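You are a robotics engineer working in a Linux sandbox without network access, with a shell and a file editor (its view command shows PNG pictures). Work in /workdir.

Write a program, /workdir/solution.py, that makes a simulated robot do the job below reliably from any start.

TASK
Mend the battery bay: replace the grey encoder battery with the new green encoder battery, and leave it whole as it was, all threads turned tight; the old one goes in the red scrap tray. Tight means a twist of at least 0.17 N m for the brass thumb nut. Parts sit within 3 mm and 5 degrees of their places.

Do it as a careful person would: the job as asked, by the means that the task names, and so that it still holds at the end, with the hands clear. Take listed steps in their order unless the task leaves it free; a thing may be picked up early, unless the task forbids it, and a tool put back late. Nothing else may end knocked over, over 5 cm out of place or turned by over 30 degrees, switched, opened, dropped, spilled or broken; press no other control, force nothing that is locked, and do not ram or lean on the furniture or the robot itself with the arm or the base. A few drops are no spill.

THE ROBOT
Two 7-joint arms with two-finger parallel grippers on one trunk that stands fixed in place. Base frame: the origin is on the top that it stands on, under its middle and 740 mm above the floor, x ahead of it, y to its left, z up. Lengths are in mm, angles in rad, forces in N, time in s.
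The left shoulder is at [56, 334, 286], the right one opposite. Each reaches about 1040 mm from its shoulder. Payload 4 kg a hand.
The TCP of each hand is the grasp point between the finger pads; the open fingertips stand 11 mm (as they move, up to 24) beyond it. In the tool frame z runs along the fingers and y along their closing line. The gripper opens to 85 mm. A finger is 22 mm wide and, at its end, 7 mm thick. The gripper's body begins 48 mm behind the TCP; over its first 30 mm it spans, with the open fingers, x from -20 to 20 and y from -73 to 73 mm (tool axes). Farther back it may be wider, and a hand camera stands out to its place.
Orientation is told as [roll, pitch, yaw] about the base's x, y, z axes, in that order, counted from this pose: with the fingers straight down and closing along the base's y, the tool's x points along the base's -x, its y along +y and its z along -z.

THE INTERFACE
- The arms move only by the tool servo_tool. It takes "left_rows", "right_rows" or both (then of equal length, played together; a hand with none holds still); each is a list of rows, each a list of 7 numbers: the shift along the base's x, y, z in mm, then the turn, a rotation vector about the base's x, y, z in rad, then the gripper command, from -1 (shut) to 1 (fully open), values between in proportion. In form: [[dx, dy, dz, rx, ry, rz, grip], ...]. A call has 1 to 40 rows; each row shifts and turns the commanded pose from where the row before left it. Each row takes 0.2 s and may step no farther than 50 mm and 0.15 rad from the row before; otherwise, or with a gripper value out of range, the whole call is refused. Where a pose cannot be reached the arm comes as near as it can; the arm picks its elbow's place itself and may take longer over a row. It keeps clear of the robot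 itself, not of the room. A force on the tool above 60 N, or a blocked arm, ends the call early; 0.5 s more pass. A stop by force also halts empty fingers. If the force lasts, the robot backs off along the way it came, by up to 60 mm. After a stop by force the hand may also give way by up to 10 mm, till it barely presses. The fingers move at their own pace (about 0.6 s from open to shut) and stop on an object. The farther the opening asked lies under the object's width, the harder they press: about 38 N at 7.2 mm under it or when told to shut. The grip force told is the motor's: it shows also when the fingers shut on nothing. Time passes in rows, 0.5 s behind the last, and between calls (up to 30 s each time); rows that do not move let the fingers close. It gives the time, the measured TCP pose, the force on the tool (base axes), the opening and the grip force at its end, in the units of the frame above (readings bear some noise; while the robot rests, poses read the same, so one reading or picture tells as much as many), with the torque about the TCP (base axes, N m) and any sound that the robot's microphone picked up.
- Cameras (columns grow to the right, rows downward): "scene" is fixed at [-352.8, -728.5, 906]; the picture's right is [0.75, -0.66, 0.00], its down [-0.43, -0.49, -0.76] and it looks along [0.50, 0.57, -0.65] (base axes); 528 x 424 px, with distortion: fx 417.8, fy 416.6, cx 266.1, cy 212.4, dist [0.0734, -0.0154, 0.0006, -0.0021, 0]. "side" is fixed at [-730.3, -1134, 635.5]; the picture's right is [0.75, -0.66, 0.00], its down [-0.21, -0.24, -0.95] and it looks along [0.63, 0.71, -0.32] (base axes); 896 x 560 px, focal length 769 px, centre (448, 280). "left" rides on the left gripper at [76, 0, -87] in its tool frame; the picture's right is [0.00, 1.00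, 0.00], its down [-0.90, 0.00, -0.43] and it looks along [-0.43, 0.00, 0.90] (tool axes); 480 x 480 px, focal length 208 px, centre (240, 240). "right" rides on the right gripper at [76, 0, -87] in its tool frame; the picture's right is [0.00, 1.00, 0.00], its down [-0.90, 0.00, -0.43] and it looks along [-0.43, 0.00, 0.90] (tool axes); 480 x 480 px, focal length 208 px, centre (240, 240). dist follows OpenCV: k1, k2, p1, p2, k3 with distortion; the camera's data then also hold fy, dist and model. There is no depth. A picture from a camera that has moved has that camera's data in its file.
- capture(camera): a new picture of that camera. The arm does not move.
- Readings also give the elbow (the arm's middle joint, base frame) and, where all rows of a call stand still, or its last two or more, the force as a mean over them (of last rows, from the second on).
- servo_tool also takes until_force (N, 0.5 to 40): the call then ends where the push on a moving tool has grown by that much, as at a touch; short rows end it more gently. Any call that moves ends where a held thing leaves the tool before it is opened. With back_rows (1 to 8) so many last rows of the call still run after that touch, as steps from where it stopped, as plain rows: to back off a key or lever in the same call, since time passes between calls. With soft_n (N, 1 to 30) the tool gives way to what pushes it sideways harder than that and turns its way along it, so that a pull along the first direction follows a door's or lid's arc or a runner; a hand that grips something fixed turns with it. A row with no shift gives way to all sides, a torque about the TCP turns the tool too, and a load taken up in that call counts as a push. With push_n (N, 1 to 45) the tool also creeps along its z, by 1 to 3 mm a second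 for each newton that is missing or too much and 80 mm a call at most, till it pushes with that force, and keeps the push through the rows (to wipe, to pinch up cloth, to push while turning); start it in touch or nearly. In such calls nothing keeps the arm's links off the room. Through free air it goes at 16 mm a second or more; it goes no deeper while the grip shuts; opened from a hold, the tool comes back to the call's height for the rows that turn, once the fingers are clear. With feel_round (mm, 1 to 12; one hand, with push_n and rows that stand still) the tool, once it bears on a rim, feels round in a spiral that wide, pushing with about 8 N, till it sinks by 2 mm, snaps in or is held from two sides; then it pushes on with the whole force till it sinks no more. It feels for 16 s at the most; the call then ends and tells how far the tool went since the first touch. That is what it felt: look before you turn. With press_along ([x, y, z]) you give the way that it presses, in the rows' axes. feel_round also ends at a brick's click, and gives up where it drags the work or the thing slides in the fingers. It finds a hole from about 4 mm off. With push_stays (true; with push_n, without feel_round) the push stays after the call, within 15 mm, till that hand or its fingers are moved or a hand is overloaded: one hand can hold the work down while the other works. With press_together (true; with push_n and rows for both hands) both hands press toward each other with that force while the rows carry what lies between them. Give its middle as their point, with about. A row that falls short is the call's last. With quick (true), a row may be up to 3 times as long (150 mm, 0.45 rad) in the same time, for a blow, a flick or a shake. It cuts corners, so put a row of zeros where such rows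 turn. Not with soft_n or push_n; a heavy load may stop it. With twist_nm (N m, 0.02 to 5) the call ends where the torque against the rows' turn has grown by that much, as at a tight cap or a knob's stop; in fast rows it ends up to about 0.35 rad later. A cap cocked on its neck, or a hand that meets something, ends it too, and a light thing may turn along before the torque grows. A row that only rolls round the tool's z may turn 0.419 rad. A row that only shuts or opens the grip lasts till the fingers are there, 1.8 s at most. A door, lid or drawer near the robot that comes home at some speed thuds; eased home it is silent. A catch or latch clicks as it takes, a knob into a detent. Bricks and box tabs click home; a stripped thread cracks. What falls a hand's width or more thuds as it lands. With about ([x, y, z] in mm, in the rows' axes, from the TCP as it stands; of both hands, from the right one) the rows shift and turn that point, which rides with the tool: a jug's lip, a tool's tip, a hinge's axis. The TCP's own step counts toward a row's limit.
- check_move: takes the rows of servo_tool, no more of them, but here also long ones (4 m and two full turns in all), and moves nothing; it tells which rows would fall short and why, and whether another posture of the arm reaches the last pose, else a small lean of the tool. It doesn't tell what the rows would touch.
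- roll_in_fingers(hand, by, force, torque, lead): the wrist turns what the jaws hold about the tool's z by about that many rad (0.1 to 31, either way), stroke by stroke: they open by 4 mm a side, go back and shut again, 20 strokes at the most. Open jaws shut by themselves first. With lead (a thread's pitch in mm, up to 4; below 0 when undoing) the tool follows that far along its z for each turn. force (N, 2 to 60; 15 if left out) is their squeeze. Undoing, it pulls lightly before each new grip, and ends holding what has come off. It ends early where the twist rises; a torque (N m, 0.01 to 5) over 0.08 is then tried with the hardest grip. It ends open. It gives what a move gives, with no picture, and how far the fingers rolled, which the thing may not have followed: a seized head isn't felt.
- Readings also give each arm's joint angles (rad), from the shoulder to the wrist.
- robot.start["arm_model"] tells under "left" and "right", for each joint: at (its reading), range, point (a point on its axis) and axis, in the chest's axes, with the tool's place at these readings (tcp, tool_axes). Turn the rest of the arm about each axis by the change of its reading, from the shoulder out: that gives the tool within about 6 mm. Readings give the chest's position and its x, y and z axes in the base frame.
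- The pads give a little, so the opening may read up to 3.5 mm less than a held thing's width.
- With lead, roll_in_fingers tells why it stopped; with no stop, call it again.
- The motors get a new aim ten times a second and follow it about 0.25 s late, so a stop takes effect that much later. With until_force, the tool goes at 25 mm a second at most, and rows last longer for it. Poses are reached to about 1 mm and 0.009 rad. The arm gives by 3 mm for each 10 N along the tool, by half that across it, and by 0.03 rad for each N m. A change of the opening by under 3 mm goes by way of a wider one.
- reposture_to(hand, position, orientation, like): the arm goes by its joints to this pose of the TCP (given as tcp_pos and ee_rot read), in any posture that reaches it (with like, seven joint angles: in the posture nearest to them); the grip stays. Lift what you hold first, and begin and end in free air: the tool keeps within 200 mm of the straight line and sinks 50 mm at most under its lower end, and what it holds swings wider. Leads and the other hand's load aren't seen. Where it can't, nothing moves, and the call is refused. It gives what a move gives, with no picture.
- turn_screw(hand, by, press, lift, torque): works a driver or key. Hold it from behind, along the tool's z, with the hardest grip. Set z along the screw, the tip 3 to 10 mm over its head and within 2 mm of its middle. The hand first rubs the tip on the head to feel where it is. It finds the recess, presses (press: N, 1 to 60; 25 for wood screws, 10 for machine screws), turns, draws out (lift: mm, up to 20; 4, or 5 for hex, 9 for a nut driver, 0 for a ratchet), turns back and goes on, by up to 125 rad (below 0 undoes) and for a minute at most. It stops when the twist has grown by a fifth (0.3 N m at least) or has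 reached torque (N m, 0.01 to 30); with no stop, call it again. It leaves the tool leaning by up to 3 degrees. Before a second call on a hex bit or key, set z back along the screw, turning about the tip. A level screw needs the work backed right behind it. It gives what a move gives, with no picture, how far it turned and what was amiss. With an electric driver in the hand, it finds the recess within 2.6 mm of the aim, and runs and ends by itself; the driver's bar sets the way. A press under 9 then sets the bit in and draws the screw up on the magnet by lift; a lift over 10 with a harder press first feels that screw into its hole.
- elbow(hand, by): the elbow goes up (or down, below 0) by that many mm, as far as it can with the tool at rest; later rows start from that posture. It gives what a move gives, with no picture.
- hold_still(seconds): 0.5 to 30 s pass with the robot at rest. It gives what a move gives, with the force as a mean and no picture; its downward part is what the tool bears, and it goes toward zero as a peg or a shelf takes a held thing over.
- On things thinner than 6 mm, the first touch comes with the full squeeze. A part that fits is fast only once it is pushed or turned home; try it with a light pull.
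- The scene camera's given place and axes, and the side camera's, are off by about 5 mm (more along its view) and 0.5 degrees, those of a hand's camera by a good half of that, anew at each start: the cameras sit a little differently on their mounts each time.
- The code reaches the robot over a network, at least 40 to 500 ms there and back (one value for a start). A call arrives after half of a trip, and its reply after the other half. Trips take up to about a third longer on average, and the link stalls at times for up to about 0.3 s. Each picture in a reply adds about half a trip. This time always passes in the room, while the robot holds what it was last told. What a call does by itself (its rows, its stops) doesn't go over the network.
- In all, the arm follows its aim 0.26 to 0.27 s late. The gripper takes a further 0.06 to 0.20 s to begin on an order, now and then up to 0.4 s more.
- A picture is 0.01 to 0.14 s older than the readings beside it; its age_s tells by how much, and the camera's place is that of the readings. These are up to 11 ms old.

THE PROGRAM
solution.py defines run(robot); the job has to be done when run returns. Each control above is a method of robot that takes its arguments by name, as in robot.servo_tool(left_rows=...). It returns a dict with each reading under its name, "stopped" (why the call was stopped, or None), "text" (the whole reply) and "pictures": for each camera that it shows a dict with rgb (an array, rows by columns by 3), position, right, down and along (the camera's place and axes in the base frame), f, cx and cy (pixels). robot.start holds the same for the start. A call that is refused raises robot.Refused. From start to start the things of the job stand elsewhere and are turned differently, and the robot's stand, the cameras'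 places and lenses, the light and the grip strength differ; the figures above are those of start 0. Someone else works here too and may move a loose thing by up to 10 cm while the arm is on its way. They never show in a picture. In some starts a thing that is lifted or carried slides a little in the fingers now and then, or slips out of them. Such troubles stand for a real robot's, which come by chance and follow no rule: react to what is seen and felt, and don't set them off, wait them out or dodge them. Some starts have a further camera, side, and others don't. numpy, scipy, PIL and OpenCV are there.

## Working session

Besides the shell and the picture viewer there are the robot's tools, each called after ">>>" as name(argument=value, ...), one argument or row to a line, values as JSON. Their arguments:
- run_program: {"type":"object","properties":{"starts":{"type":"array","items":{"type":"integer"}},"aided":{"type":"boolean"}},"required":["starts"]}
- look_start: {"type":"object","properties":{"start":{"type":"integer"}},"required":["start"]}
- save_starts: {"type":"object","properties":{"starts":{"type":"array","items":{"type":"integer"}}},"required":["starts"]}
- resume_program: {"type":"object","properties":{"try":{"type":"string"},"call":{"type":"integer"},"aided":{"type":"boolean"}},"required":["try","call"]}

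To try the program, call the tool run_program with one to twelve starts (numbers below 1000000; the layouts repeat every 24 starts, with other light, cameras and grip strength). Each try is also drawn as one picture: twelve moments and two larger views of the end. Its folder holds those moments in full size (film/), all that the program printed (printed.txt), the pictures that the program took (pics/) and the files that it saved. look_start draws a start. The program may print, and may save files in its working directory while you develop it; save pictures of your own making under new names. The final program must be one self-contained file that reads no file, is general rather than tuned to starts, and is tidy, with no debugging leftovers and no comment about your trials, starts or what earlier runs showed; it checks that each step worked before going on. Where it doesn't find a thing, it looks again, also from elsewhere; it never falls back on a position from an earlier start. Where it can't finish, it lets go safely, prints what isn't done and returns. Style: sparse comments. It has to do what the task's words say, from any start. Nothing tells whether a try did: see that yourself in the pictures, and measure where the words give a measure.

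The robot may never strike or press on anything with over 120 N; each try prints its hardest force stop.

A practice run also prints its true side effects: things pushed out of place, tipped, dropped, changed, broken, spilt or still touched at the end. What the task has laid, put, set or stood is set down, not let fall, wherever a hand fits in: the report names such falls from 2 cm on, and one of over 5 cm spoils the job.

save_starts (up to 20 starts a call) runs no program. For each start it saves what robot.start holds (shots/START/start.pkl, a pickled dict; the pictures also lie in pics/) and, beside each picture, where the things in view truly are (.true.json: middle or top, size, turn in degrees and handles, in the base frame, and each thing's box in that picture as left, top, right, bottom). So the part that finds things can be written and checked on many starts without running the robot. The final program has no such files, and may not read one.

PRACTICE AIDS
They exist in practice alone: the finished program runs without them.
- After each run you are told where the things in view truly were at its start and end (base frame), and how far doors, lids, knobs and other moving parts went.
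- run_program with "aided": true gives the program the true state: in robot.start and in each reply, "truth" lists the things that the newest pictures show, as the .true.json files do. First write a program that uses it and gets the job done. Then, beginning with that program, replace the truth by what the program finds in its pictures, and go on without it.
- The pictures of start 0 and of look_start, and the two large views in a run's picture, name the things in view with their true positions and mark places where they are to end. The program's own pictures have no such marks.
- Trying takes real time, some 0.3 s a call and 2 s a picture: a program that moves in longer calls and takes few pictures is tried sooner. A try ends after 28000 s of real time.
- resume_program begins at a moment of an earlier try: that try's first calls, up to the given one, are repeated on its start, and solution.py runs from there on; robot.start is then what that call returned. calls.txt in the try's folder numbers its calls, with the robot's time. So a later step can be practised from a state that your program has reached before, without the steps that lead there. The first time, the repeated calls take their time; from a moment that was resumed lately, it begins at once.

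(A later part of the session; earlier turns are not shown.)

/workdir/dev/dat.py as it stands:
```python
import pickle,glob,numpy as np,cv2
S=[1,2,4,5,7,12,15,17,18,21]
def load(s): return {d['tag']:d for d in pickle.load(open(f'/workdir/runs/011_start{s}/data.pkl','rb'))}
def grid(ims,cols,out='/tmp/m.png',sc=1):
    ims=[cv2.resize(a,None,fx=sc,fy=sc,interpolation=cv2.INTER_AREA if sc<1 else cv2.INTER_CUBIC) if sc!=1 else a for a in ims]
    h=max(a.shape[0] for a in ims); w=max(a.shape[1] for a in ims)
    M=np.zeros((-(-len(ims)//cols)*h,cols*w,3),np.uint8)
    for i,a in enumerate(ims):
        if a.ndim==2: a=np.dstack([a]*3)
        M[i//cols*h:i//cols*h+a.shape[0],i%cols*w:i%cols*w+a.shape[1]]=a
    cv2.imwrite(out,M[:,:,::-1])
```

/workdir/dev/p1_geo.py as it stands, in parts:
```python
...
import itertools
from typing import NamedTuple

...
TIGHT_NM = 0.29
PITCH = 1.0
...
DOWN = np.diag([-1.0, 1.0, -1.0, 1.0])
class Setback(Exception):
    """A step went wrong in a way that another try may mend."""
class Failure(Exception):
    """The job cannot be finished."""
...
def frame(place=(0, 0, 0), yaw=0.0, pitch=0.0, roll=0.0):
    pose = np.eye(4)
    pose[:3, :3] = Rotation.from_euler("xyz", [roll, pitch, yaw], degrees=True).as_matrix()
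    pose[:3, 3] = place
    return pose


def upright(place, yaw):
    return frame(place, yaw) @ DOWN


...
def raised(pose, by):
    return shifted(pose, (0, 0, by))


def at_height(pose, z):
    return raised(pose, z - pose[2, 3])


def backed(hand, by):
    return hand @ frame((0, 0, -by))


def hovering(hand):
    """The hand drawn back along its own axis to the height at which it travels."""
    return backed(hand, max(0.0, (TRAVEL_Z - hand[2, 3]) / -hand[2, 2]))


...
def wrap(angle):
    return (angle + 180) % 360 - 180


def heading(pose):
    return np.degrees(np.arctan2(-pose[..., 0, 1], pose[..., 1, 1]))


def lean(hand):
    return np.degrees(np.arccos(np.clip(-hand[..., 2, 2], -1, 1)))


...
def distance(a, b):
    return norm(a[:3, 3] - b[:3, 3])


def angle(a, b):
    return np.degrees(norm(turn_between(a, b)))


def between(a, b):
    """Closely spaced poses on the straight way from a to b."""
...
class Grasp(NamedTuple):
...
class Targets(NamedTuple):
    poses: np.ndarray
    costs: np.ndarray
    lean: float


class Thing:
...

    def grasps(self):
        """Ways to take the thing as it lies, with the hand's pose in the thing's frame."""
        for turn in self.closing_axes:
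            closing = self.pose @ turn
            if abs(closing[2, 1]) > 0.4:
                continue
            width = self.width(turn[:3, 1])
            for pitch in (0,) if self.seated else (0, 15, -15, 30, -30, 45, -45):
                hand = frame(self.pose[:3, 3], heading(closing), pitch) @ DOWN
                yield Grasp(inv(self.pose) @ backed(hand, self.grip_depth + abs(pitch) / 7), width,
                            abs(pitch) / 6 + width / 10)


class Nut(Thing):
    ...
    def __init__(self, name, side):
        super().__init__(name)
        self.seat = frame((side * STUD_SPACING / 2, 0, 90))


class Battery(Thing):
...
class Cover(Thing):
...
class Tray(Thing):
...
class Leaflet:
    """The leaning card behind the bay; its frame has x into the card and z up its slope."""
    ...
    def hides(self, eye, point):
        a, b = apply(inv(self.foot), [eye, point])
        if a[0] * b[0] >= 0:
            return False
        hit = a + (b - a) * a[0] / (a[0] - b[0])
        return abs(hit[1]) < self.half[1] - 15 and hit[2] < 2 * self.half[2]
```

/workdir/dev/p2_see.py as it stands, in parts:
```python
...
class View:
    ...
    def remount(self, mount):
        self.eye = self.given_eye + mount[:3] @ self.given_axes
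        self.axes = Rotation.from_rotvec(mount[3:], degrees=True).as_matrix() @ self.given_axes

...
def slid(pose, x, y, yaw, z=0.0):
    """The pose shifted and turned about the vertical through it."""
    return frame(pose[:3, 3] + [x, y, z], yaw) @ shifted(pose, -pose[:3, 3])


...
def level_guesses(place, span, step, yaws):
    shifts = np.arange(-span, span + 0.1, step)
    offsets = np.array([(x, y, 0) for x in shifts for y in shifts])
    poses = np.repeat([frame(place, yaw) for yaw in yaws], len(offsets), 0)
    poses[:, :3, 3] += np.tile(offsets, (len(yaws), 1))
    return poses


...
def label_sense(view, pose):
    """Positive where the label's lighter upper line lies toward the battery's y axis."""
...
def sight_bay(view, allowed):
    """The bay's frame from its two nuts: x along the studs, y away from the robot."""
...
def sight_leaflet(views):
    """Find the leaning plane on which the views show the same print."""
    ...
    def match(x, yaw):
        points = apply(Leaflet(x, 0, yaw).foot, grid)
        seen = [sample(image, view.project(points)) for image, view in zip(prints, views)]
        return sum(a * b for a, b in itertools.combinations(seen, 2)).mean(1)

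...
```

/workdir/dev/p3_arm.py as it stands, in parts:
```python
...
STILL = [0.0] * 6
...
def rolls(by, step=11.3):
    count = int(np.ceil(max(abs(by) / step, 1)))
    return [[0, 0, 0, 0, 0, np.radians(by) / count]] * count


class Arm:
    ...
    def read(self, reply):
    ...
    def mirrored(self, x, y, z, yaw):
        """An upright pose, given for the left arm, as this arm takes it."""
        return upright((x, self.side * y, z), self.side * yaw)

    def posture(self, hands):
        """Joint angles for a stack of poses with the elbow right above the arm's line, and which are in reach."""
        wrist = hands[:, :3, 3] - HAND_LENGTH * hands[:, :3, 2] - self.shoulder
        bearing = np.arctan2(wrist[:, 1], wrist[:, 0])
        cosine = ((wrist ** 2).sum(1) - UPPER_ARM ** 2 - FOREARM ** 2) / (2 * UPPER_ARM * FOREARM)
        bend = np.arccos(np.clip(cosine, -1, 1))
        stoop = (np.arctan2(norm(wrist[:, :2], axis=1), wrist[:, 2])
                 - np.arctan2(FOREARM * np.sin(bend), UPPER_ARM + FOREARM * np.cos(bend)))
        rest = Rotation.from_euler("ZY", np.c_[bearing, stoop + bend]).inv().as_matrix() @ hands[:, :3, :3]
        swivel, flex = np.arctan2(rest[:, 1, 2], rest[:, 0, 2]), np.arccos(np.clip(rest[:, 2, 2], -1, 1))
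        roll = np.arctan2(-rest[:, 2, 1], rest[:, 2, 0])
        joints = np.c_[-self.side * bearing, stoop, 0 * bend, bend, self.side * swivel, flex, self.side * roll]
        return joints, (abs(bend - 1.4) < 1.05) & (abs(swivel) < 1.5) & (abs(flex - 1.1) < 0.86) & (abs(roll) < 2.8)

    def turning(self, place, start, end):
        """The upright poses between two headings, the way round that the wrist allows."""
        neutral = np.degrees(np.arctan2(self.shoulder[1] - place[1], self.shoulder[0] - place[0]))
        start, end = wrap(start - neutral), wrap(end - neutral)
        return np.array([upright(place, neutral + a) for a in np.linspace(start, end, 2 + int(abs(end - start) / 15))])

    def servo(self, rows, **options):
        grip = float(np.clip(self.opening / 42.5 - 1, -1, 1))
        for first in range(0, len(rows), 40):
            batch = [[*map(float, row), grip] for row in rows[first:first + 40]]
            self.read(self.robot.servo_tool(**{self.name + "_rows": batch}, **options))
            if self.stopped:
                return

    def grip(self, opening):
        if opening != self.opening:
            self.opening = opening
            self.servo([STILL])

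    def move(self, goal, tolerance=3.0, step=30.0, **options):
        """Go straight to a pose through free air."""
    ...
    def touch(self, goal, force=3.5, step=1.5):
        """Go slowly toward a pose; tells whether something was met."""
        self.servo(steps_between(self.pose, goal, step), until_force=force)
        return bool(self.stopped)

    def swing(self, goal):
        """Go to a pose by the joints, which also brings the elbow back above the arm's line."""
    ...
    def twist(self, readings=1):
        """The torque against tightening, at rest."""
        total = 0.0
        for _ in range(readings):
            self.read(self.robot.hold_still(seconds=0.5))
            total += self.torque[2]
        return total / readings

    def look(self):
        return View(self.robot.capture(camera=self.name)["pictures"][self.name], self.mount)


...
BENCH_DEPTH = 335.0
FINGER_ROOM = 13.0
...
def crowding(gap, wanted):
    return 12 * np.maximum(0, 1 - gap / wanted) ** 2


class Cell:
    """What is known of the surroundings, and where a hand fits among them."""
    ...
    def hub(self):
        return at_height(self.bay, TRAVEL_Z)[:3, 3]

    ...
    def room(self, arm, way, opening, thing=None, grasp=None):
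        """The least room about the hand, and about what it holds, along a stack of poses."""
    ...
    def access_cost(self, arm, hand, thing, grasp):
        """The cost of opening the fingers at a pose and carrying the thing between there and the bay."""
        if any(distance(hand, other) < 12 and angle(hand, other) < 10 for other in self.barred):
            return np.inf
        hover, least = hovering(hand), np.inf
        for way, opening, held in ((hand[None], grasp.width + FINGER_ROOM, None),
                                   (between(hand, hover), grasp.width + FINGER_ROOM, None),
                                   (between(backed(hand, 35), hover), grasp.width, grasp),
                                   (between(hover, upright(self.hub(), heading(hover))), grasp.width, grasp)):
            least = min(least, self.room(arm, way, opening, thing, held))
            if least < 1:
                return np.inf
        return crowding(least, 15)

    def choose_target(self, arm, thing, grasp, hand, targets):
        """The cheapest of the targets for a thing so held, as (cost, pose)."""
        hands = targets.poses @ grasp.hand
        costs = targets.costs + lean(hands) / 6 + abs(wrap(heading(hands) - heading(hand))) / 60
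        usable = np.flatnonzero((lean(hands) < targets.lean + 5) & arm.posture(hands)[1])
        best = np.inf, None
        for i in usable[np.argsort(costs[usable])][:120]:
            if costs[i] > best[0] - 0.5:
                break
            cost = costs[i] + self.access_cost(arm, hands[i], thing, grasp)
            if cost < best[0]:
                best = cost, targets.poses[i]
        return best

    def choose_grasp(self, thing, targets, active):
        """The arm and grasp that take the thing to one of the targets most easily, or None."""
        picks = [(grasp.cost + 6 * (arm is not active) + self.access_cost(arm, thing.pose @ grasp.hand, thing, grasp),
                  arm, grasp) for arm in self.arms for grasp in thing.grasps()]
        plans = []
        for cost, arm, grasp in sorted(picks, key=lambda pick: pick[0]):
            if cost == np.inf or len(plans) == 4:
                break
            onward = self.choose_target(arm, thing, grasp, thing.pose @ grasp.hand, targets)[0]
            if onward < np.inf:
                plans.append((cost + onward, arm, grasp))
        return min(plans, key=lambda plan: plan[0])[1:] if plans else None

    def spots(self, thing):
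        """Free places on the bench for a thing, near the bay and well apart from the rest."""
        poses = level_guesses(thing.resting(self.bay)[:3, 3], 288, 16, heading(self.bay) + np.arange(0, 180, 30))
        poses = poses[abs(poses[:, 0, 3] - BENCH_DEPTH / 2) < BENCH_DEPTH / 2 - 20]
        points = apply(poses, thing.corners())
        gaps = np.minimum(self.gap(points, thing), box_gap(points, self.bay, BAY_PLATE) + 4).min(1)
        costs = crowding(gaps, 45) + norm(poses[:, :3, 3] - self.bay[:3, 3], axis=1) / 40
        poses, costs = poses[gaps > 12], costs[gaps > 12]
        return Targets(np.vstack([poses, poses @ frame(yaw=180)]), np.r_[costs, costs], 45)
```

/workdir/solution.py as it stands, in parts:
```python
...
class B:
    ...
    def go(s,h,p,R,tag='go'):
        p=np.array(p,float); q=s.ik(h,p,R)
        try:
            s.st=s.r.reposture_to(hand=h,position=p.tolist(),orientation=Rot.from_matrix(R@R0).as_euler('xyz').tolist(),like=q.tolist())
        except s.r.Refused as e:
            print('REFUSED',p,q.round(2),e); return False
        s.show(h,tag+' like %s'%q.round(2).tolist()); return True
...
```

```bash
cd /workdir/dev; cat > p4_job.py <<'E'


# ---------------------------------------------------------------- the job

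STATIONS = [(150, 740, 400, 0), (180, 520, 410, -45), (215, 330, 420, -90), (165, 120, 340, 180)]
OVERVIEWS = [(150, -90, 280, 180), (130, 0, 280, 180), (150, -180, 300, 170)]
THREAD_TURNS = 6.0
NUT_OPEN, NUT_LIGHT, NUT_HARD = 34.0, 19.0, 13.0


def on_bench(place):
    return -70 < place[0] < BENCH_DEPTH and abs(place[1]) < 400


class Job:
    def __init__(self, robot):
        self.troubles = (Setback, robot.Refused)
        self.arms = [Arm(robot, "right"), Arm(robot, "left")]
        self.arm = None
        self.stations = {}
        self.nuts = [Nut("right thumb nut", 1), Nut("left thumb nut", -1)]
        self.cover, self.tray = Cover("cover"), Tray("scrap tray")
        self.old, self.new = Battery("grey battery", None), Battery("green battery", "green")
        self.cell = Cell(self.arms, [*self.nuts, self.cover, self.old, self.new, self.tray])
        for thing in (*self.nuts, self.cover, self.old):
            thing.seated = True

    def steps(self):
        return ([(f"find the bay with the {arm.name} hand", self.survey, arm) for arm in self.arms]
                + [(f"find the {thing.name}", self.locate, thing) for thing in (self.new, self.tray)]
                + [(f"take off the {nut.name}", self.remove_nut, nut) for nut in self.nuts]
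                + [("take off the cover", self.lay_aside, self.cover),
                   ("put the grey battery in the scrap tray", self.scrap, self.old),
                   ("fit the green battery", self.fit_battery, self.new),
                   ("refit the cover", self.fit_cover, self.cover)]
                + [(f"refit and tighten the {nut.name}", self.fit_nut, nut) for nut in self.nuts])

    def persist(self, step, subject):
        for _ in range(8):
            try:
                return step(subject)
            except self.troubles as trouble:
                print(f"Setback: {trouble}")
                self.draw_back()
        raise Failure("too many setbacks")

    def draw_back(self):
        with suppress(*self.troubles):
            self.arm.move(hovering(self.arm.pose), step=10)

    # ------------------------------------------------------------ getting about

    def walk(self, arm, last):
        """Swing an arm from station to station between its resting place and the bench."""
        stations = [arm.mirrored(*station) for station in STATIONS]
        if arm not in self.stations:
            x, y = arm.pose[:2, 3]
            arm.move(upright((min(x - 30, 260), y, 400), heading(arm.pose)), tolerance=8)
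            self.stations[arm] = int(np.argmin([distance(arm.pose, station) for station in stations]))
            arm.swing(stations[self.stations[arm]])
        while self.stations[arm] != last:
            self.stations[arm] += 1 if last > self.stations[arm] else -1
            arm.swing(stations[self.stations[arm]])

    def rest(self, arm):
        if arm is self.arm and self.cell.leaflet:
            self.travel(arm.mirrored(*STATIONS[-1]))
        self.walk(arm, 0)

    def use(self, arm):
        if arm is not self.arm:
            self.rest(self.arms[arm is self.arms[0]])
            self.arm = arm
        self.walk(arm, len(STATIONS) - 1)
        if arm.bay is not None:
            self.cell.bay = arm.bay
            for thing in self.cell.things:
                if thing.seated:
                    thing.pose = arm.bay @ thing.seat

    def travel(self, goal):
        """Go to a hovering pose, making the turn on the spot wherever there is room for it."""
        arm = self.arm
        start = hovering(arm.pose)
        arm.move(start, step=20)
        for place in (start[:3, 3], goal[:3, 3], self.cell.hub()):
            turn = arm.turning(place, heading(start), heading(goal))
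            way = np.vstack([between(start, turn[0]), turn, between(turn[-1], goal)])
            if self.cell.room(arm, way, arm.width, arm.load, arm.load and arm.grasp) > 6:
                break
        arm.move(turn[0], tolerance=5)
        if len(turn) > 2 or abs(arm.joints[2]) > 0.25:
            arm.swing(turn[-1])
        arm.move(goal)
        if abs(arm.joints[2]) > 0.25:
            arm.swing(goal)

    # ------------------------------------------------------------ looking

    def survey(self, arm):
        self.use(arm)
        views, bay = [arm.look()], None
        for overview in OVERVIEWS:
            arm.move(arm.mirrored(*overview))
            views.append(arm.look())
            bay = sight_bay(views[-1], on_bench)
            if bay is not None:
                break
        else:
            raise Setback("the battery bay was not seen")
        x, y = bay[0, 3], bay[1, 3] * arm.side
        for go, *where in ((arm.move, x, y, 160, 180), (arm.swing, x, y - 30, 150, 90), (arm.move, x + 10, y, 150, 0)):
            go(arm.mirrored(*where))
            views.append(arm.look())
        arm.mount, arm.bay = calibrate(views[1:], bay, self.nuts)
        views[0].remount(arm.mount)
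        self.cell.leaflet = sight_leaflet(views[:-2])
        self.use(arm)
        for view in views:
            self.notice(view)

    def sight(self, thing, view):
        """The best match of a loose thing in a view, as (agreement, pose)."""
        twins = [other.pose for other in self.cell.things
                 if other is not thing and type(other) is type(thing) and other.pose is not None]

        def allowed(place):
            return (on_bench(place) and not self.cell.leaflet.hides(view.eye, place)
                    and all(norm(twin[:3, 3] - place) > 18 for twin in twins))

        found = (sight_cover if thing is self.cover else sight_coloured)(view, thing, allowed)
        if not found:
            return 0.0, None
        agreement, pose = max(found, key=lambda match: match[0])
        if thing.pose is not None:
            turn = wrap(heading(thing.pose) - heading(pose))
            pose = slid(pose, 0, 0, turn if isinstance(thing, Nut) else 180 * round(turn / 180))
        if thing is self.new and agreement > 0.75 and label_sense(view, pose) < -0.06:
            pose = slid(pose, 0, 0, 180)
        return agreement, pose

    def notice(self, view):
        """Keep track of the things that lie about; tells whether one of them has been moved."""
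        moved = False
        for thing in (self.new, self.tray):
            if not thing.seated and thing is not self.arm.load:
                agreement, pose = self.sight(thing, view)
                if agreement > 0.75:
                    moved |= thing.pose is None or distance(pose, thing.pose) > 10
                    thing.pose = pose
        return moved

    def confirm(self, thing):
        """Look again at a loose thing that the hand is above."""
        before = thing.pose
        thing.pose = self.sight(thing, self.arm.look())[1]
        if thing.pose is None or distance(before, thing.pose) > 7 or angle(before, thing.pose) > 12:
            raise Setback(f"the {thing.name} is not where it was")

    def locate(self, thing):
        """Look round for a thing whose place is not known."""
        if thing.pose is not None:
            return
        best = 0.0, None
        for arm in sorted(self.arms, key=lambda arm: arm is not self.arm):
            x = self.cell.bay[0, 3]
            for lookout in ((x, -120, 170, 90), (x, 0, 170, 90), (x, 0, 200, 180), (x, -150, 200, 180),
                            (x, -150, 200, 0), (x, 0, 200, 0)):
                self.use(arm)
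                if self.cell.room(arm, arm.mirrored(*lookout)[None], 85) > 10:
                    self.travel(arm.mirrored(*lookout))
                    arm.grip(85)
                    best = max(best, self.sight(thing, arm.look()), key=lambda match: match[0])
                    thing.pose = best[1]
                    if best[0] > 0.75:
                        return
        if thing.pose is None:
            raise Failure(f"the {thing.name} is nowhere to be seen")

    # ------------------------------------------------------------ handling

    def descend(self, hand):
        """Bring the open fingers down round a thing."""
        self.arm.move(backed(hand, 24), tolerance=1.5, step=20)
        if not self.arm.touch(hand, force=6, step=3):
            self.arm.move(hand, tolerance=0.6)
        elif distance(self.arm.pose, hand) > 6:
            raise Setback("the fingers met something on their way down")

    def take(self, thing, arm, grasp):
        self.use(arm)
        arm.grip(grasp.width + FINGER_ROOM)
        self.travel(hovering(thing.pose @ grasp.hand))
        if not thing.seated:
            self.confirm(thing)
            arm.move(backed(thing.pose @ grasp.hand, 40), step=20)
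            self.confirm(thing)
        self.descend(thing.pose @ grasp.hand)
        miss = (inv(thing.pose @ grasp.hand) @ arm.pose)[:3, 3] * [1, 0, 1]
        arm.grip(grasp.width - 10)
        if abs(arm.width - grasp.width) > 4:
            arm.grip(grasp.width + FINGER_ROOM)
            raise Setback(f"the fingers did not get the {thing.name}")
        self.lift(thing, grasp._replace(hand=grasp.hand @ frame(miss)))

    def lift(self, thing, grasp):
        arm, seated = self.arm, thing.seated
        arm.load, arm.grasp, thing.seated = thing, grasp, False
        if seated and arm.touch(raised(arm.pose, thing.entry), force=25, step=3):
            raise Setback(f"the {thing.name} did not come free")
        arm.move(hovering(arm.pose), step=20)

    def fetch(self, thing, targets):
        """Pick the thing up in a way that suits one of the targets; tells whether there is such a way."""
        if self.arm.load is not thing:
            self.locate(thing)
            plan = self.cell.choose_grasp(thing, targets, self.arm)
            if plan:
                self.take(thing, *plan)
        return self.arm.load is thing

    def release(self):
        arm = self.arm
        arm.load.pose, arm.load = arm.pose @ inv(arm.grasp.hand), None
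        arm.grip(arm.grasp.width + FINGER_ROOM)

    def carry(self, targets):
        """Carry the load to above one of the targets, and give that one."""
        arm = self.arm
        target = self.cell.choose_target(arm, arm.load, arm.grasp, arm.pose, targets)[1]
        if target is None:
            raise Setback(f"there is no room to put the {arm.load.name} down")
        self.travel(hovering(target @ arm.grasp.hand))
        return target

    def set_down(self, targets):
        arm, thing = self.arm, self.arm.load
        target = self.carry(targets)
        hand = target @ arm.grasp.hand
        if self.notice(arm.look()):
            raise Setback("something on the bench has been moved")
        arm.move(backed(hand, 36), step=20)
        if not arm.touch(backed(hand, -8), step=2) or distance(arm.pose, hand) > 14:
            raise Setback(f"the {thing.name} did not come down where it should")
        self.release()
        thing.pose = target
        arm.move(hovering(hand), step=20)

    def lay_aside(self, thing):
        if not self.fetch(thing, self.cell.spots(thing)):
            raise Failure(f"no hand fits round the {thing.name}")
        self.set_down(self.cell.spots(thing))
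        thing.pose = self.sight(thing, self.arm.look())[1]

    def seats(self, thing, yaws):
        return Targets(np.array([self.cell.bay @ thing.seat @ frame(yaw=yaw) for yaw in yaws]), np.zeros(len(yaws)), 0)

    def fetch_upright(self, thing, yaws):
        """Pick a thing up so that it can be seated, moving it to a better place first if need be."""
        if not self.fetch(thing, self.seats(thing, yaws)):
            self.lay_aside(thing)
            if not self.fetch(thing, self.seats(thing, yaws)):
                raise Setback(f"the {thing.name} still lies awkwardly")

    def insert(self, targets, short=0.0):
        """Lower the load into its seat, feeling for it where it catches, until it is that short of home."""
        arm, thing = self.arm, self.arm.load
        target = self.carry(targets)
        arm.look()
        hand = target @ arm.grasp.hand
        arm.move(raised(hand, thing.entry), tolerance=0.4, step=10)
        arm.touch(raised(hand, short - 4), force=4)
        for _ in range(4):
            if arm.pose[2, 3] < hand[2, 3] + short + 2:
                return
            arm.servo([STILL] * 3, push_n=8, feel_round=4)
        raise Setback(f"the {thing.name} did not go in")

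    # ------------------------------------------------------------ the thumb nuts

    def stroke(self, nut, sense, squeeze, step=11.3, **options):
        """Take a new grip on a nut on its stud and give it half a turn; sense 1 undoes it."""
        arm = self.arm
        middle = upright(nut.pose[:3, 3] + [0, 0, nut.grip_depth + nut.rise], 90 * arm.side)
        arm.grip(NUT_OPEN)
        if distance(arm.pose, middle) > 12 or abs(arm.joints[2]) > 0.9:
            self.travel(hovering(middle))
            self.descend(middle)
        arm.servo(rolls(-90 * sense - wrap(heading(arm.pose) - heading(middle))))
        arm.move(slid(middle, 0, 0, -90 * sense), tolerance=0.8)
        arm.grip(squeeze)
        if abs(arm.width - 2 * nut.half[0]) > 3.5:
            arm.grip(NUT_OPEN)
            raise Setback(f"the fingers did not get the {nut.name}")
        arm.servo(rolls(180 * sense, step), **options)
        nut.rise = np.clip(nut.rise + sense * PITCH / 2, 0, THREAD_TURNS * PITCH)

    def remove_nut(self, nut):
        arm = self.arm
        for count in range(24 if nut.seated else 0):
            self.stroke(nut, 1, NUT_LIGHT if count else NUT_HARD, twist_nm=0.8)
            if count >= 2 * THREAD_TURNS and not arm.touch(raised(arm.pose, 5), force=6, step=1):
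                self.lift(nut, Grasp(backed(DOWN, nut.grip_depth), 2 * nut.half[0], 0))
                break
        if nut.seated:
            raise Failure(f"the {nut.name} does not come off")
        self.lay_aside(nut)

    def start_nut(self, nut):
        self.fetch_upright(nut, range(0, 360, 30))
        arm = self.arm
        yaw = 90 * arm.side - heading(self.cell.bay @ nut.seat @ arm.grasp.hand)
        self.insert(self.seats(nut, [yaw]), short=THREAD_TURNS * PITCH)
        arm.servo(rolls(90) + rolls(-180), push_n=4)
        arm.load, nut.seated, nut.pose, nut.rise = None, True, self.cell.bay @ nut.seat, THREAD_TURNS * PITCH

    def fit_nut(self, nut):
        if not nut.seated:
            self.start_nut(nut)
        arm = self.arm
        for count in range(20):
            self.stroke(nut, -1, NUT_LIGHT, 11.3 if nut.rise > PITCH else 7, twist_nm=0.12,
                        **({"push_n": 4} if count < 2 else {}))
            if arm.stopped and nut.rise < 2 * PITCH and self.tighten():
                return self.draw_back()
        raise Setback(f"the {nut.name} did not get tight")

    def tighten(self):
        """Turn the gripped nut on in small steps until it bears the twist asked for."""
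        arm, tight = self.arm, False
        arm.grip(NUT_HARD)
        while not tight and wrap(heading(arm.pose) - 90 * arm.side) > -100:
            arm.servo(rolls(-2.5))
            tight = arm.torque[2] > TIGHT_NM - 0.05 and arm.twist(4) > TIGHT_NM
        arm.grip(NUT_OPEN)
        return tight

    # ------------------------------------------------------------ the batteries and the cover

    def in_tray(self, battery):
        self.locate(self.tray)
        middle = at_height(self.tray.pose, self.tray.floor + battery.half[2])
        poses = middle @ level_guesses((0, 0, 0), 12, 12, range(0, 360, 30))
        return Targets(poses, norm(poses[:, :3, 3] - middle[:3, 3], axis=1) / 4, 45)

    def scrap(self, battery):
        if not self.fetch(battery, self.in_tray(battery)):
            raise Failure("no hand reaches the scrap tray")
        self.set_down(self.in_tray(battery))
        self.arm.look()

    def leave_seated(self, thing):
        self.release()
        thing.seated, thing.pose = True, self.cell.bay @ thing.seat
        self.arm.move(hovering(self.arm.pose), step=10)
        self.arm.look()

    def fit_battery(self, battery):
        self.fetch_upright(battery, [0])
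        self.insert(self.seats(battery, [0]))
        self.arm.servo([STILL] * 6, push_n=18)
        self.leave_seated(battery)

    def fit_cover(self, cover):
        self.fetch_upright(cover, [0, 180])
        self.insert(self.seats(cover, [0, 180]))
        self.leave_seated(cover)

    def finish(self):
        """Put down whatever is still held and take the hands away."""
        with suppress(*self.troubles):
            if self.arm.load:
                self.set_down(self.cell.spots(self.arm.load))
        with suppress(*self.troubles):
            self.arm.grip(max(self.arm.opening, NUT_OPEN))
            self.rest(self.arm)


def run(robot):
    job = Job(robot)
    steps = job.steps()
    try:
        while steps:
            job.persist(*steps[0][1:])
            steps.pop(0)
        print("The battery bay is mended.")
    except Failure as failure:
        print(f"Stopped: {failure}. Not done: {'; '.join(step[0] for step in steps)}.")
    job.finish()
E
sed -i 's/^from typing import NamedTuple/from contextlib import suppress\nfrom typing import NamedTuple/; s/^        self.seat = frame((side \* STUD_SPACING \/ 2, 0, 90))/&\n        self.rise = 0.0/' p1_geo.py
cat > tail.py <<'E'


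# ==== DEV ====
import pickle as _pk, traceback as _tb, sys as _sys, time as _time
_run, _print = run, print
_LOG = []; _PICS = []; _J = []
def _log(*a): _LOG.append(' '.join(str(x) for x in a))
def print(*a): _log('##', *a); _print(*[str(x)[:150] for x in a])
def _where():
    f, n = _sys._getframe(2), []
    while f and f.f_code.co_name not in ('persist', 'run'):
        if f.f_code.co_name not in ('servo',): n.append(f.f_code.co_name)
        f = f.f_back
    return '/'.join(n[::-1])
class _Proxy:
    def __init__(s, r): s.r, s.start, s.Refused, s.n = r, r.start, r.Refused, 0
    def __getattr__(s, name):
        def call(**k):
            s.n += 1
            try: t = getattr(s.r, name)(**k)
            except s.r.Refused as e:
                _log(s.n, _where(), 'REFUSED', e, k if name != 'servo_tool' else ''); raise
            if name == 'capture':
                tr = [x for x in t.get('truth', []) if any(w in x['name'] for w in ('thumb', 'battery cover', 'encoder b', 'scrap'))]
                _log(s.n, _where(), 'PIC', *[f"{x['name'].split()[0][:3] if 'cover' not in x['name'] else 'cov'}{[round(v) for v in x.get('centre', x.get('top'))]}y{x.get('yaw')}t{x.get('tilt')}".replace(' ', '') for x in tr])
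                a = [a for a in _J[0].arms if a.name == k['camera']]
                if a:
                    a = a[0]
                    _PICS.append(dict(n=s.n, where=_where(), hand=a.name, cam={q: v for q, v in t['pictures'][k['camera']].items() if q != 'rgb'}, pose=a.pose, w=a.width, mount=a.mount, bay=a.bay, load=a.load and a.load.name, grasp=a.grasp and a.grasp.hand, truth=t.get('truth'), leaflet=_J[0].cell.leaflet and _J[0].cell.leaflet.foot, known={x.name: x.pose for x in _J[0].cell.things}))
                return t
            h = k.get('hand') or ('left' if 'left_rows' in k else 'right' if 'right_rows' in k else _J[0].arm.name)
            extra = [l for l in t['text'].split('\n') if not l.startswith(('left_', 'right_', 'chest', 'time', 'truth', 'left joints', 'right joints', 'stopped'))]
            f = lambda v, d=1: ','.join(f'{x:.{d}f}' for x in v)
            _log(s.n, f"t{t['time']:.0f}", h[0].upper(), _where(), 'p', f(t[h + '_tcp_pos']), 'r', f(np.degrees(t[h + '_ee_rot'])), 'q3', f"{t[h + '_joint angles'][2]:.2f}", 'F', f(t[h + '_ft_force']), 'T', f(t[h + '_torque'], 2), 'w', t[h + '_grip_width'], (t['stopped'] or '')[:90].replace('stopped in ', 'STOP '), *[e[:140] for e in extra])
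            return t
        return call
_init, _sight = Job.__init__, Job.sight
def _i(s, r): _J.append(s); _init(s, r)
def _s(s, thing, view, *a, **k):
    t0 = _time.process_time(); r = _sight(s, thing, view, *a, **k)
    _log('     sight', thing.name, round(r[0], 2), *(() if r[1] is None else (r[1][:3, 3].round(1), round(heading(r[1]), 1), 'up', r[1][2, :3].round(1))), f'{_time.process_time() - t0:.1f}s'); return r
Job.__init__, Job.sight = _i, _s
_cal = calibrate
def calibrate(*a):
    r = _cal(*a); _log('     calibrate', r[0].round(2), r[1][:3, 3].round(2), round(heading(r[1]), 2)); return r
def run(robot):
    try: _run(_Proxy(robot))
    except Exception:
        _log(_tb.format_exc()); _print(_tb.format_exc()[-600:])
    open('log.txt', 'w').write('\n'.join(_LOG) + '\n'); _pk.dump(_PICS, open('pics.pkl', 'wb'))
E
cat > build.sh <<'E'
#!/bin/bash
cd /workdir/dev
cat p1_geo.py p2_see.py p3_arm.py p4_job.py > prog.py
if [ "$1" = dev ]; then cat prog.py tail.py $2 > ../solution.py; else cp prog.py ../solution.py; fi
python3 -c "import ast;ast.parse(open('../solution.py').read())" && wc -l prog.py
E
chmod +x build.sh; ./build.sh dev
cat > t6.py <<'E'
# offline planner test
import pickle,types,time,json,glob,sys
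from prog import *
from dat import S,load
st=pickle.load(open('/workdir/shots/0/start.pkl','rb')); rb=types.SimpleNamespace(start=st,Refused=KeyError)
def d(P): return f"({P[0,3]:.0f},{P[1,3]:.0f} h{heading(P):.0f} l{lean(P):.0f})"
def sim(bx,g,gy,tr,ty,lf):
    J=Job(rb); C=J.cell; C.bay=frame((bx,0,0),-90); C.leaflet=Leaflet(*lf)
    for t in C.things:
        if t.seated: t.pose=C.bay@t.seat
    J.new.pose=frame((*g,12.5),gy); J.tray.pose=frame((*tr,12.5),ty); arm=J.arms[1]; out=[]; t0=time.time()
    def tf(t,T,seat=False):
        nonlocal arm
        p=C.choose_grasp(t,T,arm)
        if not p: out.append(t.name[:5]+':NONE'); return False
        arm,gr=p; c,P=C.choose_target(arm,t,gr,t.pose@gr.hand,T)
        out.append(f"{t.name[:5]}:{arm.name[0]}"+('' if t.seated else d(t.pose@gr.hand))+'>'+(f'h{heading(P@gr.hand):.0f}' if seat else d(P@gr.hand))); t.pose=P; t.seated=seat; return True
    for t in (*J.nuts,J.cover): tf(t,C.spots(t))
    tf(J.old,J.in_tray(J.old))
    for t,y in ((J.new,[0]),(J.cover,[0,180]),(J.nuts[0],range(0,360,30)),(J.nuts[1],range(0,360,30))):
        for k in range(3):
            if tf(t,J.seats(t,y),True) or not tf(t,C.spots(t)): break
    print(bx,g,gy,*out,f'{time.time()-t0:.0f}s')
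if __name__=='__main__':
  for s in S:
    D=load(s); T={t['name']:t for x in D.values() for t in x['truth']}; L=T['battery leaflet']; g=T['green encoder battery']; t=T['red scrap tray']
    print(s,end=' '); sim(T['battery cover']['centre'][0],g['centre'][:2],g['yaw'],t['top'][:2],t['yaw'],(L['centre'][0]-60+L['centre'][1]*np.tan(np.radians(L['yaw']+90)),L['centre'][1],L['yaw']+90))
E
python3 t6.py
```

```text
1120 prog.py
1 115.0 [7.0, -244.0] -95.0 right:l>(115,-144 h150 l0) left :l>(51,-144 h150 l0) cover:l>(195,-240 h90 l0) grey :r>(47,183 h17 l0) green:NONE green:l(-6,-243 h175 l30)>(106,-213 h60 l30) green:NONE green:l(102,-219 h-120 l15)>(102,-219 h-120 l15) green:NONE green:l(102,-219 h-120 l15)>(102,-219 h-120 l15) cover:l(195,-240 h90 l0)>h90 right:l(115,-144 h150 l0)>h150 left :l(51,-144 h150 l0)>h150 3s
2 115.0 [51.0, -114.0] 137.0 right:l>(131,-144 h-60 l0) left :l>(67,-192 h-30 l0) cover:r>(211,288 h-90 l0) grey :r>(102,207 h155 l0) green:l(51,-114 h47 l0)>h-180 cover:r(211,288 h-90 l0)>h-90 right:l(131,-144 h-60 l0)>h-60 left :l(67,-192 h-120 l0)>h-120 2s
4 115.0 [88.0, -133.0] 97.0 right:l>(163,-128 h-30 l0) left :l>(147,-192 h150 l0) cover:l>(35,-192 h-30 l0) grey :r>(37,196 h15 l0) green:l(88,-133 h-173 l0)>h-0 cover:l(35,-192 h-30 l0)>h90 right:l(163,-128 h-30 l0)>h-30 left :l(147,-192 h150 l0)>h150 2s
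5 165.0 [52.0, -230.0] 96.0 right:l>(165,-144 h150 l0) left :l>(69,-128 h150 l0) cover:l>(197,-256 h90 l0) grey :r>(153,198 h-104 l0) green:NONE green:r(51,-217 h-84 l30)>(42,119 h-30 l30) green:r(53,112 h150 l0)>h-90 cover:l(197,-256 h90 l0)>h90 right:l(165,-144 h150 l0)>h150 left :l(69,-128 h150 l0)>h150 2s
7 115.0 [43.0, -249.0] 6.0 right:l>(115,-144 h150 l0) left :l>(51,-144 h150 l0) cover:l>(179,-256 h120 l0) grey :r>(59,185 h21 l0) green:NONE green:NONE cover:l(179,-256 h120 l0)>h90 right:l(115,-144 h150 l0)>h150 left :l(51,-144 h150 l0)>h150 2s
12 115.0 [168.0, -117.0] 9.0 right:l>(83,-144 h150 l0) left :l>(147,-192 h150 l0) cover:l>(35,-192 h-30 l0) grey :r>(84,177 h3 l0) green:l(168,-117 h99 l0)>h-0 cover:l(35,-192 h-30 l0)>h90 right:l(83,-144 h150 l0)>h150 left :l(147,-192 h150 l0)>h150 2s
15 165.0 [80.0, -93.0] -160.0 right:l>(149,-144 h-30 l0) left :l>(85,-176 h150 l0) cover:l>(197,-288 h120 l0) grey :r>(61,199 h42 l0) green:NONE green:l(74,-95 h-160 l15)>(48,-115 h-150 l15) green:l(53,-112 h30 l0)>h90 cover:l(197,-288 h120 l0)>h90 right:l(149,-144 h-0 l0)>h-0 left :l(85,-176 h150 l0)>h150 3s
17 115.0 [122.0, -191.0] -116.0 right:l>(51,-144 h150 l0) left :l>(115,-128 h90 l0) cover:r>(195,288 h-120 l0) grey :r>(28,183 h-168 l0) green:l(122,-191 h-26 l0)>h0 cover:r(195,288 h-120 l0)>h-90 right:l(51,-144 h150 l0)>h150 left :l(115,-128 h-120 l0)>h-120 3s
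18 165.0 [109.0, -195.0] 143.0 right:l>(181,-144 h150 l0) left :l>(53,-112 h150 l0) cover:l>(197,-256 h90 l0) grey :r>(113,171 h-101 l0) green:l(109,-195 h-37 l0)>h90 cover:l(197,-256 h90 l0)>h90 right:l(181,-144 h150 l0)>h150 left :l(53,-112 h150 l0)>h150 2s
21 115.0 [189.0, -48.0] -89.0 right:l>(115,-144 h150 l0) left :l>(51,-144 h150 l0) cover:l>(115,-208 h-180 l0) grey :r>(60,178 h6 l0) green:r(189,-48 h1 l0)>h-0 cover:l(115,-208 h-180 l0)>h90 right:l(115,-144 h150 l0)>h150 left :l(51,-144 h150 l0)>h150 2s
```

```bash
cd /workdir/dev; cat > ed.py <<'E'
def sub(f,*pairs):
    s=open('/workdir/dev/'+f).read()
    for a,b in zip(pairs[::2],pairs[1::2]):
        assert s.count(a)==1,(f,s.count(a),a)
        s=s.replace(a,b)
    open('/workdir/dev/'+f,'w').write(s)
def cut(f,a,b,new):
    s=open('/workdir/dev/'+f).read(); i=s.index(a); j=s.index(b,i+1) if b else len(s)
    open('/workdir/dev/'+f,'w').write(s[:i]+new+s[j:])
E
python3 - <<'E'
from ed import *
sub('p1_geo.py','''    def grasps(self):''','''    def plain_grasp(self, side):
        """The upright grasp with which the arm of that side best seats the thing."""
        return Grasp(backed(upright((0, 0, 0), 90 + 90 * side), self.grip_depth), 2 * self.half[1], 0)

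    def grasps(self):''','''    lean: float
''','''    lean: float
    taken_again: bool = False
''')
sub('p3_arm.py','''        return crowding(least, 15)
''','''        return crowding(least, 15) + arm.strain(hand[None])[0]
''','''    def turning(self''','''    def strain(self, hands):
        joints = self.posture(hands)[0]
        return 25 * np.maximum(joints[:, 3] - 2.2, 0) + 2 * np.maximum(abs(joints[:, 6]) - 1.8, 0)

    def turning(self''','''            if cost < best[0]:
                best = cost, targets.poses[i]''','''            if cost < best[0] and targets.taken_again:
                plain = thing.plain_grasp(arm.side)
                cost += self.access_cost(arm, targets.poses[i] @ plain.hand, thing, plain)
            if cost < best[0]:
                best = cost, targets.poses[i]''','np.r_[costs, costs], 45)','np.r_[costs, costs], 45, taken_again=True)','crowding(gaps, 45)','crowding(gaps, 40)','6 * (arm is not active)','10 * (arm is not active)','[:120]','[:300]')
sub('p4_job.py','Grasp(backed(DOWN, nut.grip_depth), 2 * nut.half[0], 0)','nut.plain_grasp(arm.side)')
sub('t6.py',"    for t in (*J.nuts,J.cover): tf(t,C.spots(t))","""    if not C.choose_grasp(J.new,J.seats(J.new,[0]),arm): tf(J.new,C.spots(J.new))
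    for t in J.nuts:
        gr=t.plain_grasp(arm.side); c,P=C.choose_target(arm,t,gr,upright((0,0,0),180),C.spots(t)); t.pose=P; t.seated=False; out.append('N'+d(P@gr.hand))
    tf(J.cover,C.spots(J.cover))""","out.append(f\"{t.name[:5]}:{arm.name[0]}\"+('' if t.seated else","out.append(f\"{t.name[:5]}:{arm.name[0]}\"+('' if t.seated or (seat and t is not J.new) else")
E
./build.sh dev; python3 t6.py; python3 - <<'E'
import sys; sys.path.insert(0,'/workdir/dev')
from t6 import *
J=Job(rb); C=J.cell; C.bay=frame((115,0,0),-90); C.leaflet=Leaflet(200,88,-5); J.new.pose=frame((43,-249,12.5),6); a=J.arms[1]
for g in J.new.grasps():
    h=J.new.pose@g.hand; hv=hovering(h)
    print(d(h),g.width,[round(C.room(a,w,o,J.new,x),1) for w,o,x in((h[None],g.width+13,None),(between(h,hv),g.width+13,None),(between(backed(h,35),hv),g.width,g),(between(hv,upright(C.hub(),heading(h))),g.width,g))]) if g.width>40 else 0
E
```

```text
1132 prog.py
1 115.0 [7.0, -244.0] -95.0 green:l(-6,-243 h175 l30)>(118,-160 h180 l30) N(67,-144 h-180 l0) N(195,-192 h-180 l0) cover:l>(179,-272 h150 l0) grey :r>(47,183 h17 l0) green:l(131,-160 h-0 l0)>h-0 cover:l>h90 right:l>h-0 left :l>h90 4s
2 115.0 [51.0, -114.0] 137.0 green:l(51,-114 h47 l0)>(115,-144 h90 l0) N(35,-128 h-180 l0) N(35,-192 h-180 l0) cover:r>(211,288 h-90 l0) grey :r>(102,207 h155 l0) green:l(115,-144 h90 l0)>h180 cover:r>h-90 right:l>h-0 left :l>h-0 4s
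4 115.0 [88.0, -133.0] 97.0 green:l(88,-133 h97 l0)>(115,-144 h-180 l0) N(35,-128 h-180 l0) N(131,-208 h-180 l0) cover:r>(147,176 h-90 l0) grey :r>(37,196 h15 l0) green:l(115,-144 h90 l0)>h180 cover:r>h-90 right:l>h-0 left :l>h180 6s
5 165.0 [52.0, -230.0] 96.0 green:r(51,-217 h-84 l30)>(48,135 h-150 l30) N(149,192 h-180 l0) N(21,192 h-180 l0) cover:r>(245,288 h-60 l0) grey :r>(153,198 h-104 l0) green:r(37,128 h30 l0)>h-90 cover:r>h-90 right:NONE right:NONE left :r>h-30 4s
7 115.0 [43.0, -249.0] 6.0 green:NONE N(99,-144 h-180 l0) N(35,-128 h-180 l0) cover:l>(179,-256 h120 l0) grey :r>(59,185 h-159 l0) green:NONE green:NONE cover:l>h90 right:l>h-0 left :l>h-0 2s
12 115.0 [168.0, -117.0] 9.0 green:l(168,-117 h9 l0)>(147,-144 h0 l0) N(67,-144 h-180 l0) N(131,-208 h-180 l0) cover:l>(35,-192 h0 l0) grey :r>(84,177 h3 l0) green:l(147,-144 h90 l0)>h-0 cover:l>h90 right:l>h-0 left :l>h180 3s
15 165.0 [80.0, -93.0] -160.0 green:l(74,-95 h20 l15)>(127,-144 h-0 l15) N(53,-112 h-180 l0) N(53,-176 h-180 l0) cover:l>(197,-288 h120 l0) grey :r>(61,199 h42 l0) green:l(133,-144 h0 l0)>h90 cover:l>h90 right:l>h90 left :l>h180 4s
17 115.0 [122.0, -191.0] -116.0 green:l(122,-191 h-116 l0)>(99,-144 h-180 l0) N(35,-128 h-180 l0) N(35,-192 h-180 l0) cover:r>(179,256 h-120 l0) grey :r>(28,183 h-168 l0) green:l(99,-144 h90 l0)>h180 cover:r>h-90 right:l>h-0 left :l>h-0 5s
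18 165.0 [109.0, -195.0] 143.0 green:l(109,-195 h143 l0)>(85,-128 h150 l0) N(165,-144 h-180 l0) N(165,-208 h-180 l0) cover:l>(21,-176 h-30 l0) grey :r>(113,171 h-101 l0) green:l(85,-128 h-30 l0)>h90 cover:l>h90 right:l>h90 left :l>h120 3s
21 115.0 [189.0, -48.0] -89.0 green:l(189,-48 h1 l0)>(115,-160 h-0 l0) N(51,-144 h-180 l0) N(163,-224 h120 l0) cover:l>(35,-192 h-30 l0) grey :r>(60,178 h6 l0) green:l(115,-160 h-0 l0)>h-0 cover:l>h90 right:l>h-0 left :l>h120 3s
(43,-249 h96 l0) 52.0 [np.float64(-67.2), np.float64(-67.2), np.float64(-67.2), np.float64(-67.2)]
(42,-243 h96 l15) 52.0 [np.float64(-34.3), np.float64(-34.3), np.float64(-25.4), np.float64(-20.2)]
(44,-255 h96 l15) 52.0 [np.float64(-102.5), np.float64(-102.5), np.float64(-100.7), np.float64(-96.8)]
(42,-236 h96 l30) 52.0 [-inf, -inf, -inf, -inf]
(44,-262 h96 l30) 52.0 [-inf, -inf, -inf, -inf]
(41,-229 h96 l45) 52.0 [-inf, -inf, -inf, -inf]
(45,-269 h96 l45) 52.0 [-inf, -inf, -inf, -inf]
(43,-249 h-84 l0) 52.0 [-inf, -inf, -inf, -inf]
(44,-255 h-84 l15) 52.0 [-inf, -inf, -inf, -inf]
(42,-243 h-84 l15) 52.0 [-inf, -inf, -inf, -inf]
(44,-262 h-84 l30) 52.0 [-inf, -inf, -inf, -inf]
(42,-236 h-84 l30) 52.0 [-inf, -inf, -inf, -inf]
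(45,-269 h-84 l45) 52.0 [-inf, -inf, -inf, -inf]
(41,-229 h-84 l45) 52.0 [-inf, -inf, -inf, -inf]
```

```bash
cd /workdir/dev; python3 - <<'E'
from ed import *
cut('p3_arm.py','        swivel, flex = np.arctan2','    def turning','''        sign = np.where(rest[:, 0, 2] < -abs(rest[:, 1, 2]), -1, 1)
        swivel = np.arctan2(sign * rest[:, 1, 2], sign * rest[:, 0, 2])
        flex = sign * np.arccos(np.clip(rest[:, 2, 2], -1, 1))
        roll = np.arctan2(-sign * rest[:, 2, 1], sign * rest[:, 2, 0])
        joints = np.c_[-self.side * bearing, stoop, 0 * bend, bend, self.side * swivel, flex, self.side * roll]
        return joints, (abs(bend - 1.4) < 1.05) & (abs(flex) < 1.95) & (abs(roll) < 2.8)

    def strain(self, hand):
        """A cost for postures near a joint's limit or with the wrist straight."""
        bend, _, flex, roll = self.posture(hand[None])[0][0, 3:]
        return 30 * max(bend - 2.2, 0) + 2 * max(abs(roll) - 1.8, 0) + 12 * max(0.35 - flex, 0)

''')
sub('p3_arm.py','arm.strain(hand[None])[0]','arm.strain(hand)')
sub('p4_job.py','''        if abs(arm.joints[2]) > 0.25:
            arm.swing(goal)''','''        if abs(arm.joints[2]) > 0.25 and lean(goal) < 5:
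            arm.swing(goal)''')
sub('t6.py',"    if not C.choose_grasp(J.new,J.seats(J.new,[0]),arm): tf(J.new,C.spots(J.new))\n","")
sub('tail.py',"""'q3', f"{t[h + '_joint angles'][2]:.2f}",""","""'q', f(np.array(t[h + '_joint angles'])[[2, 4, 5, 6]]),""")
E
./build.sh dev; python3 t6.py
```

```text
1135 prog.py
1 115.0 [7.0, -244.0] -95.0 N(115,-144 h-180 l0) N(51,-144 h-180 l0) cover:l>(195,-240 h90 l0) grey :r>(47,183 h17 l0) green:NONE green:l(-6,-243 h175 l30)>(122,-197 h60 l30) green:l(115,-208 h-120 l0)>h-0 cover:l>h90 right:l>h-0 left :l>h-0 6s
2 115.0 [51.0, -114.0] 137.0 N(115,-160 h-180 l0) N(35,-192 h-180 l0) cover:r>(211,288 h-90 l0) grey :r>(102,207 h155 l0) green:l(51,-114 h47 l0)>h-180 cover:r>h-90 right:l>h-0 left :l>h-0 2s
4 115.0 [88.0, -133.0] 97.0 N(131,-208 h-180 l0) N(147,-128 h90 l0) cover:l>(35,-160 h120 l0) grey :r>(37,196 h15 l0) green:l(88,-133 h-173 l0)>h-0 cover:l>h90 right:l>h180 left :l>h90 2s
5 165.0 [52.0, -230.0] 96.0 N(165,-144 h-180 l0) N(101,-144 h-180 l0) cover:l>(197,-256 h90 l0) grey :r>(153,198 h-104 l0) green:NONE green:r(51,-217 h-84 l30)>(42,119 h-30 l30) green:r(53,112 h150 l0)>h-90 cover:l>h90 right:l>h90 left :l>h90 3s
7 115.0 [43.0, -249.0] 6.0 N(99,-144 h-180 l0) N(35,-128 h-180 l0) cover:l>(179,-256 h120 l0) grey :r>(59,185 h-159 l0) green:NONE green:l(42,-236 h96 l30)>(90,-181 h60 l30) green:l(83,-192 h-120 l0)>h180 cover:l>h90 right:l>h-0 left :l>h-0 4s
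12 115.0 [168.0, -117.0] 9.0 N(83,-144 h-180 l0) N(147,-192 h-180 l0) cover:l>(35,-192 h-30 l0) grey :r>(84,177 h3 l0) green:l(168,-117 h99 l0)>h-0 cover:l>h90 right:l>h-0 left :l>h-0 2s
15 165.0 [80.0, -93.0] -160.0 N(133,-144 h-180 l0) N(69,-176 h-180 l0) cover:l>(181,-256 h120 l0) grey :r>(61,199 h42 l0) green:NONE green:l(74,-95 h20 l15)>(48,-115 h30 l15) green:l(53,-112 h30 l0)>h90 cover:l>h90 right:l>h90 left :l>h150 3s
17 115.0 [122.0, -191.0] -116.0 N(67,-144 h-180 l0) N(35,-192 h-180 l0) cover:r>(179,256 h-120 l0) grey :r>(28,183 h-168 l0) green:l(122,-191 h-26 l0)>h0 cover:r>h-90 right:l>h90 left :l>h-0 3s
18 165.0 [109.0, -195.0] 143.0 N(165,-144 h-180 l0) N(53,-112 h-180 l0) cover:l>(197,-256 h90 l0) grey :r>(113,171 h-101 l0) green:l(109,-195 h-37 l0)>h90 cover:l>h90 right:l>h90 left :l>h90 2s
21 115.0 [189.0, -48.0] -89.0 N(115,-144 h-180 l0) N(51,-144 h-180 l0) cover:l>(163,-176 h90 l0) grey :r>(60,178 h6 l0) green:r(189,-48 h1 l0)>h-0 cover:l>h90 right:l>h-0 left :l>h-0 2s
```

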